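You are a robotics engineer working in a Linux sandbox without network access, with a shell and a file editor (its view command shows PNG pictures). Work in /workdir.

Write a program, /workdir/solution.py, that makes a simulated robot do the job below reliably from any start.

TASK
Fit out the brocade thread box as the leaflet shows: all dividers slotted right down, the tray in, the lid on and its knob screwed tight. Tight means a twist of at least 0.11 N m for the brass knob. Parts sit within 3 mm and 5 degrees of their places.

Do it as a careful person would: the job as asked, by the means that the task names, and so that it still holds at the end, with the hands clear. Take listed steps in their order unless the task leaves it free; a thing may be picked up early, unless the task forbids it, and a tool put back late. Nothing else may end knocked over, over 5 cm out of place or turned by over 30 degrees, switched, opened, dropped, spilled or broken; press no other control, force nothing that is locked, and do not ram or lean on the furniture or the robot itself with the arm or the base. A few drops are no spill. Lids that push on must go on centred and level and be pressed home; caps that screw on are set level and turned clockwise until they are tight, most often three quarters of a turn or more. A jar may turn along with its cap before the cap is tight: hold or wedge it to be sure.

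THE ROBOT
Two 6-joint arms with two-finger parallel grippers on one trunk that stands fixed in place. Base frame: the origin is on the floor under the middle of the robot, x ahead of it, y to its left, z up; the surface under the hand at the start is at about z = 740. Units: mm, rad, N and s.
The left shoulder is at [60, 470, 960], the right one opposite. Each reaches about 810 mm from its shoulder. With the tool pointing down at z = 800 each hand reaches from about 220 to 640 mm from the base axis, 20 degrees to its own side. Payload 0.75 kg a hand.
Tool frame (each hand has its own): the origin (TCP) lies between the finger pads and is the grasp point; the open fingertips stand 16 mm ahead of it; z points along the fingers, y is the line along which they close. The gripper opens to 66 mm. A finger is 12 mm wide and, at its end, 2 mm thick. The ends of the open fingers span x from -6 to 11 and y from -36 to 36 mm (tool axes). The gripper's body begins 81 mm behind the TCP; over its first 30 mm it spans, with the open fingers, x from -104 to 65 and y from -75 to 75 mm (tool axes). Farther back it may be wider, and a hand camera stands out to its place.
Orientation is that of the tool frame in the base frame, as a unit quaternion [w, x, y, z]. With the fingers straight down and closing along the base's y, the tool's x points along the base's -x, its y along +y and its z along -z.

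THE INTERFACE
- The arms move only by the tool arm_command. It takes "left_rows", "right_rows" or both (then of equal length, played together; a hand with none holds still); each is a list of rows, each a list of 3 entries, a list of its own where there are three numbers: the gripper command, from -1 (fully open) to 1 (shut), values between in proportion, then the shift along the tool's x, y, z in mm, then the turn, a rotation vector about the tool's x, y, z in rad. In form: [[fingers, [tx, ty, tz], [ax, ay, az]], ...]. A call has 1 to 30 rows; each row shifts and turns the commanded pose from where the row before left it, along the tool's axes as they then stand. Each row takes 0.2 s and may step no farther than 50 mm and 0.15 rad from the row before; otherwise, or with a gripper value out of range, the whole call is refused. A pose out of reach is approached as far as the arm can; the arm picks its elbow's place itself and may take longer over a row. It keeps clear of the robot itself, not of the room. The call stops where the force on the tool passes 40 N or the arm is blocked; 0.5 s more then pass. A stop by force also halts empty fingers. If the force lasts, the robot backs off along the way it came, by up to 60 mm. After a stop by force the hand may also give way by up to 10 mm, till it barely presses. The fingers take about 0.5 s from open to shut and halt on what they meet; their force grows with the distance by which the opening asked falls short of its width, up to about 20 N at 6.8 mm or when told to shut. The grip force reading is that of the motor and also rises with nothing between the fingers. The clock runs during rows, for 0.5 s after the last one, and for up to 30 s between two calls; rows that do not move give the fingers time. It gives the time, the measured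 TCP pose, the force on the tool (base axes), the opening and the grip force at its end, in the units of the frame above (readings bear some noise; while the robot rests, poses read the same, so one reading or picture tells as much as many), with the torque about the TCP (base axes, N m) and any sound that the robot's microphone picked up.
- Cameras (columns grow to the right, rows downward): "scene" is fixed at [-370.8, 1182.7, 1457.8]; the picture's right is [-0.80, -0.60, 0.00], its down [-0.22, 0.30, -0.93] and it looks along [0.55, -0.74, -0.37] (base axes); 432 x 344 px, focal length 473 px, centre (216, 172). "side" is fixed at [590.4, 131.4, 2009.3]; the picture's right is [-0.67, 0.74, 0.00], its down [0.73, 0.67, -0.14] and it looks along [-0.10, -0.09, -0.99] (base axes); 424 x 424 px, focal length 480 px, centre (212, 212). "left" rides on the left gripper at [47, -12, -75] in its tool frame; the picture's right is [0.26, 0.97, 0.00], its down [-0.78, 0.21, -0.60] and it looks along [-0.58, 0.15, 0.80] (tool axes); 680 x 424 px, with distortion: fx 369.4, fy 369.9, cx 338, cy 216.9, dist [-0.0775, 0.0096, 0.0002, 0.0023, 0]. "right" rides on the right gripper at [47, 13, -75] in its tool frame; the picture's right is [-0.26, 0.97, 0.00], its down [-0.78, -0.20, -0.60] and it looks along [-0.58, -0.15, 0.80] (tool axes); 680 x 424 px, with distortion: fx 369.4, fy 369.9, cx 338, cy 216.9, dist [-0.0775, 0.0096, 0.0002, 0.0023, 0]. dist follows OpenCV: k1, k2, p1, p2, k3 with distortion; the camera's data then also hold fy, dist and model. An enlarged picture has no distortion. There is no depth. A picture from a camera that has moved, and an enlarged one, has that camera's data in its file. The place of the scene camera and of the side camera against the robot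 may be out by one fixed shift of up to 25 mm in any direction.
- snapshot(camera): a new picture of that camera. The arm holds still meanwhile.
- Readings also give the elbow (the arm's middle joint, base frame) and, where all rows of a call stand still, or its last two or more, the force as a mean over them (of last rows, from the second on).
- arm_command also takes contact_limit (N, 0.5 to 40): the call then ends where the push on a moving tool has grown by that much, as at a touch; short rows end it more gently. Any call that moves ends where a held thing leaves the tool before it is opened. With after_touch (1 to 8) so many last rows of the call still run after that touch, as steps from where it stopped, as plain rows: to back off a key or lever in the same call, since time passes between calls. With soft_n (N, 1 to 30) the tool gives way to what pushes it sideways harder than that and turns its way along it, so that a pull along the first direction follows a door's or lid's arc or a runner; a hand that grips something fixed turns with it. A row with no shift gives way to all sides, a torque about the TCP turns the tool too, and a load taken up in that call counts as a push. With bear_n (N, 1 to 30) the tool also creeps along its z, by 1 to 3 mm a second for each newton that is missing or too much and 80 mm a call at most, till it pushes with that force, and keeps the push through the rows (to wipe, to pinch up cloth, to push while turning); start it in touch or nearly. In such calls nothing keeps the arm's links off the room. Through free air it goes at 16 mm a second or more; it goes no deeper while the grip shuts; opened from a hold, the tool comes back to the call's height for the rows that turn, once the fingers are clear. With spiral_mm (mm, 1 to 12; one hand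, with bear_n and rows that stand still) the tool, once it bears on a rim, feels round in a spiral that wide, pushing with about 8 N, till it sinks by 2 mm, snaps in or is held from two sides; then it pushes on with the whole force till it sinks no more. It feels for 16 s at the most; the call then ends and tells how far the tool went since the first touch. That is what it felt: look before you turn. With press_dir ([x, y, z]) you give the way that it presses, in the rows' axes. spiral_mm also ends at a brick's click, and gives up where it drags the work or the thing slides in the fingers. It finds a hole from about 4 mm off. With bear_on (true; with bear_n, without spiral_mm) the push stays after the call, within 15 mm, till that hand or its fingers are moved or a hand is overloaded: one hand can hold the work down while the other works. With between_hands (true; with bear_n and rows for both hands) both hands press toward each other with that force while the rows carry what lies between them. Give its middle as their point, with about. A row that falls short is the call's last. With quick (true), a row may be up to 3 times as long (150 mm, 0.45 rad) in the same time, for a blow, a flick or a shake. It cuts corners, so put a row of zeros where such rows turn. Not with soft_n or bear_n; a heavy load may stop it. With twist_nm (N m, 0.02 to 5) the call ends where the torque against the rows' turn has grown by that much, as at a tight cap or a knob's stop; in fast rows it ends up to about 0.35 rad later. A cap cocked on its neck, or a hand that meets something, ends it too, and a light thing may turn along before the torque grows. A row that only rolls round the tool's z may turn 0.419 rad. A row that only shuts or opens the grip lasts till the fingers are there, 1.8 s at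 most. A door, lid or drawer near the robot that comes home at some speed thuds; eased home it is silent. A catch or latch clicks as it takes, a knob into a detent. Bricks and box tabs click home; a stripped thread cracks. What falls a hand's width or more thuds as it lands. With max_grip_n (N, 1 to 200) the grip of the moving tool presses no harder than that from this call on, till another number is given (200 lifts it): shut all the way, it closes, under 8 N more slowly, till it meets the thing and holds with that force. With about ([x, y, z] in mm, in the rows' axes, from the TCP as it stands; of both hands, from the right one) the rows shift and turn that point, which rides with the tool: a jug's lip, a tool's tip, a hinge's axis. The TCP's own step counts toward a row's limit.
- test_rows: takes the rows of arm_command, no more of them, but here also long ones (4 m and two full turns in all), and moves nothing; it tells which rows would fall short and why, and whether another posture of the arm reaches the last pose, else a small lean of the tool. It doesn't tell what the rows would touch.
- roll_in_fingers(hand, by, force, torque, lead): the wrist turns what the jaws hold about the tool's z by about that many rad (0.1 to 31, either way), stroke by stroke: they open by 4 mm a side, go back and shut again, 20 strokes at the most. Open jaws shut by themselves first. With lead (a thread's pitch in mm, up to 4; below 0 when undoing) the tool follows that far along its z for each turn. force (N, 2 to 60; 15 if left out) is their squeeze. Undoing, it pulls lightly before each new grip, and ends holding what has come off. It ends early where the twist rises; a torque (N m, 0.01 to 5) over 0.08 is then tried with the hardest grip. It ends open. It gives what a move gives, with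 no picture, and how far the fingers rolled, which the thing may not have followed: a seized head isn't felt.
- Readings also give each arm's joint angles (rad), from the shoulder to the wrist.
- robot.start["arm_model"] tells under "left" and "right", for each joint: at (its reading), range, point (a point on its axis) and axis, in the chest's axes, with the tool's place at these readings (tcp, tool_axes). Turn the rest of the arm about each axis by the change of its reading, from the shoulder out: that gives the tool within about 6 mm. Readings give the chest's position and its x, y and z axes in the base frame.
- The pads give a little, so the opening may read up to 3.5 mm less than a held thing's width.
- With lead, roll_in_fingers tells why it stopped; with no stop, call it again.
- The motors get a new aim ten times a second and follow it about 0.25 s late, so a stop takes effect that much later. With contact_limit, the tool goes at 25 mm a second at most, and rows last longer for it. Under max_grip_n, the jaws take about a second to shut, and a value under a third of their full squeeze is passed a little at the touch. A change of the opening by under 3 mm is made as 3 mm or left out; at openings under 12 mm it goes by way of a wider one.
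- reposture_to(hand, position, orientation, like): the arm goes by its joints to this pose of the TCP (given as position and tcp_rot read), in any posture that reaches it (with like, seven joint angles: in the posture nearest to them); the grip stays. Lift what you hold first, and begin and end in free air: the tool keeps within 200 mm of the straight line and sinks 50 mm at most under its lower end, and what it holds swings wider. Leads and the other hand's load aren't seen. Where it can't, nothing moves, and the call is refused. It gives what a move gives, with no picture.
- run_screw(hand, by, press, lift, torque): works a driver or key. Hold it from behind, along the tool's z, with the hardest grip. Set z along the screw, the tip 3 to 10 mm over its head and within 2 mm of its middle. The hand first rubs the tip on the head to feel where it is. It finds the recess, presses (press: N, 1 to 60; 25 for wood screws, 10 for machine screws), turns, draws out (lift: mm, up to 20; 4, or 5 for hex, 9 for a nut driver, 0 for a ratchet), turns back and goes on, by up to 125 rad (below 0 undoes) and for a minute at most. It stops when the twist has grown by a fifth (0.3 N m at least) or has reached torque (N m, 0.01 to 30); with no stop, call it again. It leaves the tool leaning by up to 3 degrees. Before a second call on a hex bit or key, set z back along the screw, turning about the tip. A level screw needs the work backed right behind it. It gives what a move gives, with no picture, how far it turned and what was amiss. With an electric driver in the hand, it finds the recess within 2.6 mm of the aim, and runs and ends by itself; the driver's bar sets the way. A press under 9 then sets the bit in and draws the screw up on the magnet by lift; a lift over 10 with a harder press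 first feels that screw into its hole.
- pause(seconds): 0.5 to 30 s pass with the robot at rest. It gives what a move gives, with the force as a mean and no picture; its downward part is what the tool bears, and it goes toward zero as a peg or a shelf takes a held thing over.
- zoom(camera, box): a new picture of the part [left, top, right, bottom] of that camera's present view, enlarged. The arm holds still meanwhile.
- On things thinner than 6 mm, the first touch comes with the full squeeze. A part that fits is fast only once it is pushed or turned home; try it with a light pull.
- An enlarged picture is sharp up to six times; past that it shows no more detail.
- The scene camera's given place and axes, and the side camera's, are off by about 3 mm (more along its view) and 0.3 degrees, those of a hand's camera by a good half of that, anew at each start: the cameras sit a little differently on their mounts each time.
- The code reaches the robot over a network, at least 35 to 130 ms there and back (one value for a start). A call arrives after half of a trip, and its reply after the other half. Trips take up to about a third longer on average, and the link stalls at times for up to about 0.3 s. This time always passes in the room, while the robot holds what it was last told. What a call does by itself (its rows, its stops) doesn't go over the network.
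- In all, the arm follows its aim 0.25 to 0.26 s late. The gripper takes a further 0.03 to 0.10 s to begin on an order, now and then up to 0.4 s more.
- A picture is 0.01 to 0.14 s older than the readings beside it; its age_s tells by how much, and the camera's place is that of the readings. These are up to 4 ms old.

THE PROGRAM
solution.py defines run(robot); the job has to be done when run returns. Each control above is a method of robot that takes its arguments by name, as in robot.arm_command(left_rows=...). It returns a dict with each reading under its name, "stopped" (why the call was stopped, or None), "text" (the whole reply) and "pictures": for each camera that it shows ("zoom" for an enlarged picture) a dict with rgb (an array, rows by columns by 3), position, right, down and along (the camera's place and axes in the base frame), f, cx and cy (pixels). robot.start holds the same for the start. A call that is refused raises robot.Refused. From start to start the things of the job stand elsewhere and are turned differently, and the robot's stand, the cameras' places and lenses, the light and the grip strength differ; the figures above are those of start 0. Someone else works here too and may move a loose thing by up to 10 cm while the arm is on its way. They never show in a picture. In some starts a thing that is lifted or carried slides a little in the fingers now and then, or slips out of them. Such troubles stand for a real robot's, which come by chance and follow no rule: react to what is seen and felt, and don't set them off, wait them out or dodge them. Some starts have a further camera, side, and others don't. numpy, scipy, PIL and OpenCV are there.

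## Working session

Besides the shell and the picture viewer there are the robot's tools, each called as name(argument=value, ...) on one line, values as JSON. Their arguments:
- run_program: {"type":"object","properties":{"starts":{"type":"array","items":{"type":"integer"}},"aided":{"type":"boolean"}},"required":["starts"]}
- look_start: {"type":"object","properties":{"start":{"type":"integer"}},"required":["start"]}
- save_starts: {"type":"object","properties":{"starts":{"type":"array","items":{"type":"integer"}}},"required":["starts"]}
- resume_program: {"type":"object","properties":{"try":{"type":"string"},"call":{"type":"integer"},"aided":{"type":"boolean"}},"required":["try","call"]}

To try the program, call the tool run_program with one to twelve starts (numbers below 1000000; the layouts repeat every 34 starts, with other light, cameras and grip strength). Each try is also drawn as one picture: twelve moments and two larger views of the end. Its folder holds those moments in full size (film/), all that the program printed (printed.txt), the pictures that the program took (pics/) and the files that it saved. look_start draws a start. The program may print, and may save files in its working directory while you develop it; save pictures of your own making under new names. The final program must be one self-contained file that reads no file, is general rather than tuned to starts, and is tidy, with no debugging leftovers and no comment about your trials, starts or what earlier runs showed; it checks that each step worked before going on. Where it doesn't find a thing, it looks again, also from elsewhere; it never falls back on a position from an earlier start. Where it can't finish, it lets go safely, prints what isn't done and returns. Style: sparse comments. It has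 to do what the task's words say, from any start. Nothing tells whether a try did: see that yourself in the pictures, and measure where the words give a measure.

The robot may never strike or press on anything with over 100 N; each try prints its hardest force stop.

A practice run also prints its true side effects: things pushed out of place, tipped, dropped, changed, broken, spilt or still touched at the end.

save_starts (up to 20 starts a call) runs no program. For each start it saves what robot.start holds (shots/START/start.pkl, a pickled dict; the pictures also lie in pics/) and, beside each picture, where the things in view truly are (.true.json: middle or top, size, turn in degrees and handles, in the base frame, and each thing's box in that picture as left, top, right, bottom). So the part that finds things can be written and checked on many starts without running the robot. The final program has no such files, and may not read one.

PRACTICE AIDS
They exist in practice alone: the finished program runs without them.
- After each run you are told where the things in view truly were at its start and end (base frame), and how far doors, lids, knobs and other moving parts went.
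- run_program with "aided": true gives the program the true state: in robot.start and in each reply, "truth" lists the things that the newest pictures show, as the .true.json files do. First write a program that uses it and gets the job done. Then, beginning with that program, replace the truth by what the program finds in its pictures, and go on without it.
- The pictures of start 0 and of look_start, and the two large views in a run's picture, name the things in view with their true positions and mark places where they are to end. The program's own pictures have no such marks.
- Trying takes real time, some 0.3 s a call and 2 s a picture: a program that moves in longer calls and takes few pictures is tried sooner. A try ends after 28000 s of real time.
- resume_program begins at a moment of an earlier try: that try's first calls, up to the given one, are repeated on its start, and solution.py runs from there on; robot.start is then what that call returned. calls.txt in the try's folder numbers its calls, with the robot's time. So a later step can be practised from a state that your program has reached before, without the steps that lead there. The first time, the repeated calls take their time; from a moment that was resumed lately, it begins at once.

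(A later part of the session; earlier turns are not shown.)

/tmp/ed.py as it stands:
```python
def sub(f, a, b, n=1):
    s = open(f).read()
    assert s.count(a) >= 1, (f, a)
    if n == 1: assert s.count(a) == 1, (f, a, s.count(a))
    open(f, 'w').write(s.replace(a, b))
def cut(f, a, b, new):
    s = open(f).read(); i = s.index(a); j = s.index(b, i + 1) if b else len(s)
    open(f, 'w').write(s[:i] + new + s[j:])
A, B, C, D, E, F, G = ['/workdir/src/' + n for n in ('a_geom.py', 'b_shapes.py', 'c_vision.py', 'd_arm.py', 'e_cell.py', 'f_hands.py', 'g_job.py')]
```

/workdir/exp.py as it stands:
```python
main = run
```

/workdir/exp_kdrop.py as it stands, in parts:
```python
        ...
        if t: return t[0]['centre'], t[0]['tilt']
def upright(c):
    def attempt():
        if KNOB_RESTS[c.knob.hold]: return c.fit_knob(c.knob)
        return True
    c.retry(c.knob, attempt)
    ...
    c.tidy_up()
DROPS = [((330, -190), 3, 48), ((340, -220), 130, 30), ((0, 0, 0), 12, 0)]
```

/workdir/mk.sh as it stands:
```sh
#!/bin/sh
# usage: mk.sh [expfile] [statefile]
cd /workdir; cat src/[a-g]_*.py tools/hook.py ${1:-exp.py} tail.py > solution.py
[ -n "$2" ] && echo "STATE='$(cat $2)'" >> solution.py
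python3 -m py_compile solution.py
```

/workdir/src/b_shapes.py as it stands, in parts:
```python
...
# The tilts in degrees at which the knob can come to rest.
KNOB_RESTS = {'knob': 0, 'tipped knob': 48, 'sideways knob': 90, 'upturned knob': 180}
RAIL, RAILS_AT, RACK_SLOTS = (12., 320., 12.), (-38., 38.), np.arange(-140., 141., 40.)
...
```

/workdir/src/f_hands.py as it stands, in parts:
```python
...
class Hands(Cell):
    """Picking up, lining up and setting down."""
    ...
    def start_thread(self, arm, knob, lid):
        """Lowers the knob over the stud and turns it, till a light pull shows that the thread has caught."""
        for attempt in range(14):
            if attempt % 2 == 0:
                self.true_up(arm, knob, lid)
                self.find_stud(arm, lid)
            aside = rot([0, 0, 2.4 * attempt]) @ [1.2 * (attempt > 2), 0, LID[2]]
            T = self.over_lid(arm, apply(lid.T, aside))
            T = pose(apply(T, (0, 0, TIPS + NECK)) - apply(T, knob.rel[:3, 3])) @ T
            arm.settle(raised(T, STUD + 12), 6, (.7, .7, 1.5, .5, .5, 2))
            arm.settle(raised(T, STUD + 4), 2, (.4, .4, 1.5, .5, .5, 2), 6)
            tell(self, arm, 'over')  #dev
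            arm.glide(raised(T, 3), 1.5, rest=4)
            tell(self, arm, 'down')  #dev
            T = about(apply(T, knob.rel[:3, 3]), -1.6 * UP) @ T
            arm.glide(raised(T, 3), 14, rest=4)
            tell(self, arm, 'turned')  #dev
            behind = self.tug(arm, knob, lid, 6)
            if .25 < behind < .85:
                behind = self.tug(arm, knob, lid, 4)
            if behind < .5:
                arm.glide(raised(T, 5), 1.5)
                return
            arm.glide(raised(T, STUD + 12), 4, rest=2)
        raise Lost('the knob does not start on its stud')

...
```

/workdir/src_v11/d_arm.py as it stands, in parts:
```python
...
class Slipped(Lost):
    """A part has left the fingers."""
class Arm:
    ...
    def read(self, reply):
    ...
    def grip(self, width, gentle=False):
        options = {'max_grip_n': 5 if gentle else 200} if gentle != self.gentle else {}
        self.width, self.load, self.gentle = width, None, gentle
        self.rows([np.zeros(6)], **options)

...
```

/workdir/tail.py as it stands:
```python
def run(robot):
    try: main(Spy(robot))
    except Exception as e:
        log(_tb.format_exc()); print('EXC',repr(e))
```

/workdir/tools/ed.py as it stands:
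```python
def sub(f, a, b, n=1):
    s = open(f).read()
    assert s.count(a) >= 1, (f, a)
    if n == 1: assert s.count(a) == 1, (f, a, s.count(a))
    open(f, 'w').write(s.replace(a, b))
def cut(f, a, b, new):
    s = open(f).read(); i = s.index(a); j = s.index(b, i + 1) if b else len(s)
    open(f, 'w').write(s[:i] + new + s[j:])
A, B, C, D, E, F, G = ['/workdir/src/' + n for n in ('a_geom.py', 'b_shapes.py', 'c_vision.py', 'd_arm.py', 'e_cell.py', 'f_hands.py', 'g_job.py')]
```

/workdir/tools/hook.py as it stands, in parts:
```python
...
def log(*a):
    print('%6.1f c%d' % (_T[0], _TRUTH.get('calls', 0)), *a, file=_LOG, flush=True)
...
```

```bash
cd /workdir; grep -v "  fit \|settle\|at grasp\| shut \| lift \|knob check" runs/077_start169/log.txt | cut -c1-230 | head -90; cat runs/077_start169/printed.txt
```

```text
1164.3 c542 knob near [ 362. -180.  744.] 94 0.95 [ 354.5 -184.1  744. ] yaw 0.0 tilt 0.0
1168.3 c545 knob near [ 354. -184.  744.] 95 0.96 [ 356.9 -185.   744. ] yaw 0.0 tilt 0.0
1173.2 c548 knob near [ 357. -185.  744.] 96 0.94 [ 353.7 -187.1  744. ] yaw -100.0 tilt 0.0
1173.2 c548 KNOB IS knob [ 354.1 -184.9  744. ] yaw 0.0 tilt 0.0 [0.94, 0.92, 0.85, 0.94] -0.29 [([361.0, -181.0, 755.0], 0, -32.0)]
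1214.7 c567 DROPPED from knob [ 330.   -190.    744.03] 3 48 ([336.0, -187.0, 758.0], 44)
1227.1 c576 knob near [ 327. -193.  744.] 100 0.97 [ 330.1 -191.2  744. ] yaw -10.0 tilt 0.0
1231.2 c579 knob near [ 330. -191.  744.] 101 0.92 [ 329.1 -191.1  744. ] yaw 0.0 tilt 0.0
1236.0 c582 knob near [ 329. -191.  744.] 102 0.96 [ 330.2 -192.   744. ] yaw -10.0 tilt 0.0
1236.0 c582 KNOB IS tipped knob [ 329.8 -191.5  744. ] yaw -10.0 tilt 0.0 [0.84, 0.95, 0.81, 0.85] -0.25 [([336.0, -187.0, 758.0], 44, -156.0)]
1236.0 c582 ===== knob right cost 55.3 lean 36
1279.6 c605 knob near [325. -23. 827.] 105 0.93 [326.2 -22.2 827.2] yaw -30.0 tilt 0.0
1283.5 c608 knob near [326. -22. 827.] 106 0.97 [324.9 -21.7 827.2] yaw 0.0 tilt 0.0
1288.3 c611 knob near [325. -22. 827.] 107 0.96 [324.7 -19.2 827.2] yaw 0.0 tilt 0.0
1288.3 c611 KNOB IS knob [325.1 -21.6 827.2] yaw 0.0 tilt 0.0 [0.95, 0.93, 0.88, 0.95] -0.39 [([330.0, -19.0, 838.0], 0, -94.0)]
1288.3 c612 UPRIGHT ([330.0, -19.0, 838.0], 0)
1288.3 c612 CHECKPOINT 612 upright
1314.7 c627 TEXT arm_command heard: thud
1317.3 c629 DROPPED from knob [ 340.   -220.    744.03] 130 30 ([352.0, -224.0, 759.0], 90)
1326.6 c636 knob near [ 337. -232.  744.] 111 0.92 [ 344.8 -230.4  744. ] yaw -70.0 tilt 0.0
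1330.7 c639 knob near [ 345. -230.  744.] 112 0.88 [ 345.5 -231.6  744. ] yaw -70.0 tilt 0.0
1335.5 c642 knob near [ 345. -232.  744.] 113 0.92 [ 345.  -229.4  744. ] yaw -60.0 tilt 0.0
1335.5 c642 KNOB IS sideways knob [ 344.9 -230.4  744. ] yaw -70.0 tilt 0.0 [0.73, 0.75, 0.9, 0.75] -0.41 [([352.0, -224.0, 759.0], 90, -156.0)]
1335.5 c642 ===== knob right cost 62.2 lean 36
1383.6 c665 knob near [348. -57. 827.] 116 0.95 [346.8 -54.8 827.2] yaw 0.0 tilt 0.0
1387.4 c668 knob near [347. -55. 827.] 117 0.91 [345.5 -56.4 827.2] yaw 0.0 tilt 0.0
1392.3 c671 knob near [345. -56. 827.] 118 0.93 [345.7 -58.4 827.2] yaw -110.0 tilt 0.0
1392.3 c671 KNOB IS knob [345.9 -56.1 827.2] yaw 0.0 tilt 0.0 [0.93, 0.92, 0.84, 0.93] -0.37 [([352.0, -53.0, 838.0], 0, -68.0)]
1392.3 c672 UPRIGHT ([352.0, -53.0, 838.0], 0)
1392.3 c672 CHECKPOINT 672 upright
1430.7 c693 DROPPED from knob [340.27  12.29 827.22] 12 0 ([343.0, -1.0, 842.0], 90)
1450.3 c703 knob near [333.  -6. 827.] 122 0.88 [337.6  -6.1 827.2] yaw -100.0 tilt 0.0
1454.2 c706 knob near [338.  -6. 827.] 123 0.8 [337.1  -4.7 827.2] yaw -100.0 tilt 0.0
1459.0 c709 knob near [337.  -5. 827.] 124 0.91 [337.9  -7.1 827.2] yaw -100.0 tilt 0.0
1459.0 c709 KNOB IS sideways knob [337.5  -6.  827.2] yaw -100.0 tilt 0.0 [0.77, 0.78, 0.87, 0.78] -0.93 [([343.0, -1.0, 842.0], 90, -2.0)]
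1459.0 c709 ===== knob right cost 3.4 lean 0
1502.0 c733 knob near [285. -25. 827.] 127 0.92 [288.6 -32.5 827.2] yaw -150.0 tilt 0.0
1506.0 c736 knob near [289. -32. 827.] 128 0.92 [289.  -32.2 827.2] yaw -150.0 tilt 0.0
1510.9 c739 knob near [289. -32. 827.] 129 0.92 [289.1 -33.4 827.2] yaw -150.0 tilt 0.0
1510.9 c739 KNOB IS sideways knob [288.9 -32.7 827.2] yaw -150.0 tilt 0.0 [0.76, 0.76, 0.92, 0.77] -0.97 [([296.0, -28.0, 842.0], 90, 124.0)]
1510.9 c739 ===== knob left cost 69.7 lean 36
1571.0 c765 knob near [399.  53. 827.] 132 0.93 [399.4  51.6 827.2] yaw 0.0 tilt 0.0
1574.8 c768 knob near [399.  52. 827.] 133 0.94 [398.   55.1 827.2] yaw 100.0 tilt 0.0
1579.7 c771 knob near [398.  55. 827.] 134 0.95 [398.1  52.1 827.2] yaw 0.0 tilt 0.0
1579.7 c771 KNOB IS knob [398.3  52.5 827.2] yaw 0.0 tilt 0.0 [0.93, 0.92, 0.86, 0.94] -0.35 [([403.0, 57.0, 838.0], 0, -14.0)]
1579.7 c772 UPRIGHT ([403.0, 57.0, 838.0], 0)
1579.7 c772 CHECKPOINT 772 upright
1579.7 c772 CHECKPOINT 772 knob
1579.7 c773 LEANS knob [] [] [] [] [0]
1579.7 c773 ===== knob left cost 0.7 lean 0
1618.5 c794 KNOB stood [-19.5  30.9  -0.5] t0.1 [-2.1  2.1  1. ] 24.9 true (array([-20.,  29.,  10.]), 0, [345.0, 18.0, 828.0], 0)
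1631.7 c801 pinch 24.8 [ 0.4 -0.8  2.7] [0. 0. 0.]
1645.2 c808 pinch 24.8 [ 0.7 -0.4 -0.9] [ 0.1 -0.1 -0.1]
1670.7 c826 KNOB over [ 0.4  0.3 15.4] t0.1 [-1.7  3.4 -0.4] 24.8 true (array([ 0.,  0., 26.]), 1, [345.0, 18.0, 828.0], 0)
1675.1 c829 KNOB down [ 1.  -1.8  8.5] t0.5 [-2.   1.9  2.1] 24.6 true (array([ 2., -2., 19.]), 2, [344.0, 18.0, 828.0], 0)
1682.5 c832 KNOB turned [ 0.3 -1.3  4.6] t0.2 [ 0.  -1.1  0.9] 24.3 true (array([ 0.,  0., 16.]), 0, [345.0, 17.0, 828.0], 0)
1692.9 c840 KNOB caught [-0.2 -0.7  6.7] t0.1 [-3.   4.5 -2.6] 24.3 true (array([ 0., -1., 16.]), 0, [345.0, 18.0, 830.0], 0)
1692.9 c841 LEANS caught [] [] [] [] [0]
1719.6 c851 stroke False 24.3 0.04 [ 0.9 -3.2  2.8] [ 2.  -1.4 20.7]
1744.4 c860 stroke False 24.9 0.06 [-1.6  2.1  2.9] [ 0.3 -1.1 21.2]
1769.1 c868 stroke False 24.6 0.03 [-1.6  3.4 -0.1] [ 0.7 -1.4 21.6]
1791.2 c877 stroke False 24.4 0.01 [ 0.3 -0.1  0.9] [ 0.8 -0.  20.1]
1810.6 c885 stroke False 24.9 0.04 [0.1 3.2 0.1] [ 0.7 -0.7 20.8]
1831.2 c892 stroke False 24.8 0.03 [-2.   3.4  0. ] [-0.3  0.8 19. ]
1849.3 c900 STOPPED arm_command stopped in row 16 (left hand): the torque grew by the amount asked; the commanded pose is now the measured one
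1849.3 c900 stroke True 24.6 -0.13 [ 1.5 -1.5  0. ] [ 2.7 -1.  22.7]
1875.5 c919 tighten [0.04, -0.01, 0.02] [0.16 0.15 0.21 0.2  0.19 0.25]
1921.4 c944 LID? [-2.7  2.1] [340.2  12.5 745.2] yaw 63.4 tilt 0.0 [340.7  13.  742.9] yaw 63.8 tilt 0.0
1921.4 c944 CHECKPOINT 944 end
1921.4 c945 LEANS end [] [] [] [] [0]
```

```bash
cd /workdir && python3 - <<'EOF'
exec(open('/workdir/tools/ed.py').read())
sub(B, "'tipped knob': 48", "'tipped knob': 44")
s = open('exp_kdrop.py').read()
s = s.replace("DROPS = [((330, -190), 3, 48), ((340, -220), 130, 30), ((0, 0, 0), 12, 0)]", "DROPS = [((330, -190), 3, 72), ((340, -200), 3, 160)]")
s = s.replace("        upright(c)\n        log('UPRIGHT'", "        if rest > 100: upright(c)\n        log('UPRIGHT'")
s += '''
_st = Hands.start_thread; _once = []
def st(self, arm, knob, lid):
    _st(self, arm, knob, lid)
    if not _once:
        _once.append(1); arm.grip(36); raise Slipped('test')
Hands.start_thread = st
'''
open('exp_kdrop.py', 'w').write(s)
EOF
./mk.sh exp_kdrop.py runs/065_start169/state0533.b64
```

```text
(no output)
```

resume_program(try="076_start169", call=598, aided=true)

```text
start 169: the program ran to its end; ended at 1984 s after 441 calls; force stops 0; side effects: none; picture: runs/078_start169/film.png
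truly, at the start (base frame, mm): low divider middle [315.0, 250.0, 757.0], turned -90.0 degrees; cross divider middle [355.0, 250.0, 766.0], turned -90.0 degrees; low divider middle [395.0, 250.0, 757.0], turned -90.0 degrees; cross divider middle [435.0, 250.0, 766.0], turned -90.0 degrees; long divider middle [475.0, 250.0, 766.0], turned -90.0 degrees; low divider middle [515.0, 250.0, 757.0], turned -90.0 degrees; cross divider middle [555.0, 250.0, 766.0], turned -90.0 degrees; long divider middle [595.0, 250.0, 766.0], turned -90.0 degrees; lift-out tray middle [349.0, -290.0, 759.0], turned -69.0 degrees; brocade lid middle [545.0, -270.0, 768.0], turned -92.0 degrees; brass knob middle [301.0, -143.0, 755.0], turned 19.0 degrees; brocade thread box middle [475.0, -10.0, 785.0], turned -90.0 degrees; cartonnage board middle [455.0, -10.0, 749.0], turned -90.0 degrees
truly, at the end (base frame, mm): brocade lid middle [346.0, 18.0, 828.0], turned -115.0 degrees; brass knob middle [346.0, 18.0, 838.0], turned 120.0 degrees
Looking for the knob again: a part slipped out of the right hand.
Looking for the knob again: test.
```

```bash
cd /workdir; grep -v "  fit \|settle\|at grasp\| shut \| lift \|knob check" runs/078_start169/log.txt | cut -c1-230 | head -90
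```

```text
1164.2 c542 knob near [ 368. -176.  744.] 94 0.95 [ 360.6 -180.4  744. ] yaw 0.0 tilt 0.0
1168.3 c545 knob near [ 361. -180.  744.] 95 0.95 [ 363.2 -181.   744. ] yaw 0.0 tilt 0.0
1173.1 c548 knob near [ 363. -181.  744.] 96 0.94 [ 360.1 -180.8  744. ] yaw 0.0 tilt 0.0
1173.1 c548 KNOB IS knob [ 360.2 -181.1  744. ] yaw 0.0 tilt 0.0 [0.94, 0.92, 0.85, 0.95] -0.24 [([368.0, -177.0, 755.0], 0, -12.0)]
1217.7 c569 DROPPED from knob [ 330.   -190.    744.03] 3 72 ([339.0, -194.0, 759.0], 90)
1230.1 c578 knob near [ 332. -195.  744.] 100 0.94 [ 334.6 -191.4  744. ] yaw 0.0 tilt 0.0
1234.2 c581 knob near [ 335. -191.  744.] 101 0.95 [ 334.2 -191.6  744. ] yaw 0.0 tilt 0.0
1239.0 c584 knob near [ 334. -192.  744.] 102 0.86 [ 335. -192.  744.] yaw 0.0 tilt 0.0
1239.0 c584 KNOB IS sideways knob [ 334.6 -191.7  744. ] yaw 0.0 tilt 0.0 [0.76, 0.77, 0.92, 0.78] -0.83 [([339.0, -188.0, 759.0], 90, -91.0)]
1239.0 c585 UPRIGHT ([339.0, -188.0, 759.0], 90)
1239.0 c585 CHECKPOINT 585 upright
1275.2 c601 STOPPED arm_command stopped in row 23 (right hand): the held thing left the tool; the commanded pose is now the measured one
1275.2 c601 LOST a part slipped out of the right hand
1278.7 c604 DROPPED from sideways knob [ 340.   -200.    744.03] 3 160 ([357.0, -186.0, 755.0], 180)
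1291.1 c613 knob near [ 353. -187.  744.] 106 0.92 [ 349.4 -189.4  744. ] yaw 0.0 tilt 0.0
1295.1 c616 knob near [ 349. -189.  744.] 107 0.94 [ 349.6 -190.   744. ] yaw 0.0 tilt 0.0
1299.9 c619 knob near [ 350. -190.  744.] 108 0.93 [ 349.4 -189.7  744. ] yaw 0.0 tilt 0.0
1299.9 c619 KNOB IS upturned knob [ 349.4 -189.7  744. ] yaw 0.0 tilt 0.0 [0.9, 0.89, 0.87, 0.93] 0.97 [([357.0, -186.0, 755.0], 180, -50.0)]
1299.9 c619 ===== knob right cost 7.7 lean 0
1341.7 c641 knob near [285. -25. 827.] 111 0.92 [283.9 -25.7 827.2] yaw 0.0 tilt 0.0
1345.7 c644 knob near [284. -26. 827.] 112 0.97 [283.5 -26.  827.2] yaw 0.0 tilt 0.0
1350.5 c647 knob near [283. -26. 827.] 113 0.94 [284.  -26.5 827.2] yaw 0.0 tilt 0.0
1350.5 c647 KNOB IS upturned knob [283.8 -26.1 827.2] yaw 0.0 tilt 0.0 [0.93, 0.91, 0.85, 0.94] 0.87 [([289.0, -23.0, 838.0], 180, 26.0)]
1350.5 c647 ===== knob right cost 60.9 lean 36
1398.8 c670 knob near [346. -59. 827.] 116 0.94 [346.2 -66.1 827.2] yaw 0.0 tilt 0.0
1402.9 c673 knob near [346. -66. 827.] 117 0.93 [343.2 -65.4 827.2] yaw 130.0 tilt 0.0
1407.7 c676 knob near [343. -65. 827.] 118 0.91 [346.  -67.  827.2] yaw 0.0 tilt 0.0
1407.7 c676 KNOB IS sideways knob [345.9 -66.4 827.2] yaw 0.0 tilt 0.0 [0.79, 0.8, 0.93, 0.79] -0.74 [([348.0, -63.0, 842.0], 90, -92.0)]
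1407.7 c676 ===== knob right cost 66.2 lean 36
1439.8 c692 STOPPED arm_command stopped in row 7 (right hand): the held thing left the tool; the commanded pose is now the measured one
1439.8 c692 LOST a part slipped out of the right hand
1450.7 c700 knob near [347. -72. 827.] 122 0.94 [352.8 -65.8 827.2] yaw -10.0 tilt 0.0
1454.7 c703 knob near [353. -66. 827.] 123 0.9 [349.1 -65.  827.2] yaw 130.0 tilt 0.0
1459.6 c706 knob near [349. -65. 827.] 124 0.9 [353.1 -67.  827.2] yaw 0.0 tilt 0.0
1459.6 c706 KNOB IS sideways knob [352.6 -66.4 827.2] yaw -10.0 tilt 0.0 [0.77, 0.78, 0.91, 0.78] -0.65 [([356.0, -62.0, 842.0], 90, -96.0)]
1459.6 c706 ===== knob right cost 61.5 lean 36
1505.0 c729 knob near [346. -60. 827.] 127 0.98 [346.2 -57.3 827.2] yaw 0.0 tilt 0.0
1509.1 c732 knob near [346. -57. 827.] 128 0.91 [345.1 -58.4 827.2] yaw 0.0 tilt 0.0
1513.9 c735 knob near [345. -58. 827.] 129 0.94 [345.3 -60.6 827.2] yaw -100.0 tilt 0.0
1513.9 c735 KNOB IS knob [345.4 -58.1 827.2] yaw 0.0 tilt 0.0 [0.93, 0.92, 0.83, 0.93] -0.42 [([351.0, -55.0, 838.0], 0, -15.0)]
1513.9 c736 UPRIGHT ([351.0, -55.0, 838.0], 0)
1513.9 c736 CHECKPOINT 736 upright
1513.9 c736 CHECKPOINT 736 knob
1513.9 c737 LEANS knob [] [] [] [] [0]
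1513.9 c737 ===== knob right cost 3.1 lean 0
1557.7 c760 KNOB stood [-17.7 -30.2  -0.4] t0.5 [-0.2  0.7 -0.9] 24.3 true (array([-17., -33.,  10.]), 0, [345.0, 18.0, 828.0], 0)
1570.8 c767 pinch 24.3 [0.6 1.2 1.1] [-0.1  0.2  0.2]
1584.3 c774 pinch 24.3 [-0.6 -0.   1.2] [-0.4 -0.   0.1]
1625.3 c798 KNOB over [ 0.   0.3 13.3] t0.3 [2.6 5.1 0.4] 24.3 true (array([ 0.,  1., 23.]), 0, [345.0, 18.0, 828.0], 0)
1629.7 c801 KNOB down [0.6 1.6 8.3] t1.0 [-2.8 -3.   3.9] 24.3 true (array([ 0.,  1., 19.]), 1, [345.0, 19.0, 828.0], 0)
1637.3 c804 KNOB turned [ 3.5 -0.   7.7] t1.4 [2.2 5.1 5. ] 24.3 true (array([ 3., -1., 19.]), 1, [345.0, 19.0, 828.0], 0)
1670.6 c821 KNOB over [-0.2 -0.5 10.3] t0.3 [ 1.8  2.9 -2.8] 24.2 true (array([ 1.,  0., 16.]), 0, [344.0, 18.0, 833.0], 0)
1675.0 c824 KNOB down [0.8 1.2 8.2] t0.7 [ 0.1  0.6 -1.2] 24.2 true (array([ 0.,  0., 16.]), 1, [345.0, 20.0, 831.0], 1)
1682.4 c827 KNOB turned [0.5 0.3 6.9] t0.3 [-0.2  0.  -2.8] 24.2 true (array([ 0.,  0., 16.]), 1, [345.0, 19.0, 830.0], 1)
1693.2 c834 LOST test
1709.0 c844 knob near [352.   5. 827.] 148 0.95 [341.4  13.2 827.2] yaw 0.0 tilt 0.0
1712.9 c847 knob near [341.  13. 827.] 149 0.9 [340.   11.3 827.2] yaw 0.0 tilt 0.0
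1717.7 c850 knob near [340.  11. 827.] 150 0.9 [342.4  13.6 827.2] yaw -150.0 tilt 0.0
1717.7 c850 KNOB IS knob [342.1  12.6 827.2] yaw 0.0 tilt 0.0 [0.91, 0.9, 0.82, 0.9] -0.11 [([345.0, 19.0, 844.0], 0, 29.0)]
1717.7 c850 ===== knob left cost 0.7 lean 0
1737.3 c866 KNOB caught [-0.  0. -0.] t0.0 [ 1.7 -2.2  0.6] 66.0 true (array([ 0.,  0., 16.]), 0, [345.0, 19.0, 828.0], 0)
1737.3 c867 LEANS caught [] [] [] [] [0]
1763.6 c876 stroke False 24.3 0.02 [ 2.1 -0.8  3.9] [ 1.6 -1.5 21.3]
1794.5 c887 stroke False 24.6 0.02 [-3.1  4.5 -0.3] [-0.1 -1.4 20.4]
1815.9 c895 stroke False 25.0 0.02 [-0.1 -0.2  5.4] [ 1.4 -2.1 22.6]
1838.8 c903 stroke False 24.4 0.02 [-2.2  2.8  1.6] [ 0.8 -1.4 22.1]
1858.6 c910 stroke False 24.6 0.03 [-0.3  0.9  2.5] [ 0.9 -0.9 21.7]
1890.8 c921 stroke False 25.0 0.05 [-1.4  3.2 -0.3] [-0.1  0.2 19.8]
1906.3 c928 STOPPED arm_command stopped in row 13 (left hand): the torque grew by the amount asked; the commanded pose is now the measured one
1906.3 c928 stroke True 24.6 -0.09 [-0.2  1.1  2. ] [ 1.5 -1.5 22.2]
1932.7 c947 tighten [0.0, 0.01, 0.02] [0.17 0.19 0.18 0.19 0.2  0.19]
1978.8 c972 LID? [-0.4  4.6] [341.2  10.8 741.1] yaw 64.3 tilt 0.0 [341.2  10.8 741.1] yaw 64.3 tilt 0.0
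1978.8 c972 CHECKPOINT 972 end
1978.8 c973 LEANS end [] [] [] [] [0]
```

```bash
cd /workdir && awk '$1>1620 && $1<1695' runs/078_start169/log.txt | grep -v "  fit " | cut -c1-200; grep -h " tug " runs/065*/log.txt runs/07*/log.txt | cut -c1-100
```

```text
1621.5 c795    settle 3 [0.2 1.3 0.7] [ 0.1 -0.   0. ] [2.7 5.4 0. ]
1624.2 c796    settle 4 [-0.2 -0.  -0.7] [-0.2  0.   0.2] [1.7 3.9 0. ]
1625.3 c798 KNOB over [ 0.   0.3 13.3] t0.3 [2.6 5.1 0.4] 24.3 true (array([ 0.,  1., 23.]), 0, [345.0, 18.0, 828.0], 0)
1629.7 c801 KNOB down [0.6 1.6 8.3] t1.0 [-2.8 -3.   3.9] 24.3 true (array([ 0.,  1., 19.]), 1, [345.0, 19.0, 828.0], 0)
1637.3 c804 KNOB turned [ 3.5 -0.   7.7] t1.4 [2.2 5.1 5. ] 24.3 true (array([ 3., -1., 19.]), 1, [345.0, 19.0, 828.0], 0)
1643.8 c809 tug 177 lift 2.5 [0.75 3.57 8.94] [-1.2 -0.7 -3.6]
1648.2 c811    settle 0 [-0.5 -1.7 -2.1] [-0.2  0.1  0.1] [-1.6 -2.7 -2.5]
1650.7 c812    settle 1 [-1.7 -0.8 -3.6] [-0.3  0.3  0.1] [-1.8 -3.  -3.7]
1653.3 c813    settle 2 [-0.   1.2  1.1] [ 0.1 -0.  -0.1] [ 0.9  1.7 -2.2]
1656.7 c814    settle 0 [-0.5  1.6 -0.5] [ 0.2 -0.1 -0.2] [ 2.   5.  -1.3]
1659.2 c815    settle 1 [ 0.3 -1.6 -1.2] [-0.3  0.3  0.1] [-1.1 -1.3 -2.9]
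1661.8 c816    settle 2 [1.3 1.5 2.1] [ 0.3 -0.3  0.2] [ 2.1  4.6 -2.1]
1664.3 c817    settle 3 [ 0.1 -1.2  1.5] [-0.1  0.  -0.1] [-1.2 -2.1 -2.2]
1666.9 c818    settle 4 [-0.6  1.   0.6] [-0.1  0.1 -0.1] [-2.2 -2.  -2.9]
1669.4 c819    settle 5 [-0.1 -0.5 -3.8] [-0.1  0.2 -0.1] [ 1.5  3.  -3.5]
1670.6 c821 KNOB over [-0.2 -0.5 10.3] t0.3 [ 1.8  2.9 -2.8] 24.2 true (array([ 1.,  0., 16.]), 0, [344.0, 18.0, 833.0], 0)
1675.0 c824 KNOB down [0.8 1.2 8.2] t0.7 [ 0.1  0.6 -1.2] 24.2 true (array([ 0.,  0., 16.]), 1, [345.0, 20.0, 831.0], 1)
1682.4 c827 KNOB turned [0.5 0.3 6.9] t0.3 [-0.2  0.  -2.8] 24.2 true (array([ 0.,  0., 16.]), 1, [345.0, 19.0, 830.0], 1)
1688.6 c832 tug 191 lift 4.0 [-0.03  0.01  0.03] [ 1.9  3.1 -2.6]
1693.2 c834 LOST test
1192.6 c595 tug 189 lift 3.8 [-0.18  0.02  0.04] [-0.2  1.5 -3.1]
1148.4 c597 tug 171 lift 5.3 [1.02 1.08 1.26] [ 0.8  2.2 -0.2]
1185.4 c617 tug 188 lift 1.5 [-0.03  0.09  0.14] [ 0.3  0.4 -3.9]
1200.0 c610 tug 176 lift 1.0 [0.04 0.15 0.26] [ 1.1  3.2 -2.5]
1196.4 c617 tug 189 lift 2.1 [0.1  0.14 0.49] [-1.5  2.1 -3.4]
1210.3 c624 tug 174 lift 2.7 [0.1  0.38 0.57] [ 2.1  2.4 -2.1]
1215.7 c629 tug 167 lift 3.9 [-0.04 -0.01  0.02] [-0.5 -1.6 -1.8]
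1214.6 c631 tug 189 lift 0.2 [-0.13 -0.02  0.11] [ 3.6 -6.4 -1.7]
1337.7 c678 tug 188 lift 0.5 [0.05 0.1  0.24] [ 0.6 -0.7 -4.6]
1239.6 c635 tug 174 lift 1.8 [-0.    0.04  0.08] [ 0.6  2.7 -2.1]
1215.1 c604 tug 179 lift 4.6 [-0.07 -0.05  0.07] [-0.3 -1.9 -2.7]
1265.3 c628 tug 191 lift 5.7 [0.95 0.99 1.1 ] [ 1.9 -1.6 -0.7]
1298.4 c646 tug 97 lift 4.1 [-0.17  0.04  0.11] [ 0.7 -1.1 -2.4]
1353.8 c673 tug 174 lift 1.8 [0.04 0.16 1.27] [ 0.4 -0.3 -3. ]
1688.5 c837 tug 174 lift 1.0 [0.   0.18 0.74] [-0.7  2.4 -3.1]
1643.8 c809 tug 177 lift 2.5 [0.75 3.57 8.94] [-1.2 -0.7 -3.6]
1688.6 c832 tug 191 lift 4.0 [-0.03  0.01  0.03] [ 1.9  3.1 -2.6]
```

```bash
cd /workdir && python3 - <<'EOF'
exec(open('/workdir/tools/ed.py').read())
sub(F, "if .25 < behind < .85:", "if behind > .25:")
EOF
cp -r src src_v12; ./mk.sh exp.py
```

```text
(no output)
```

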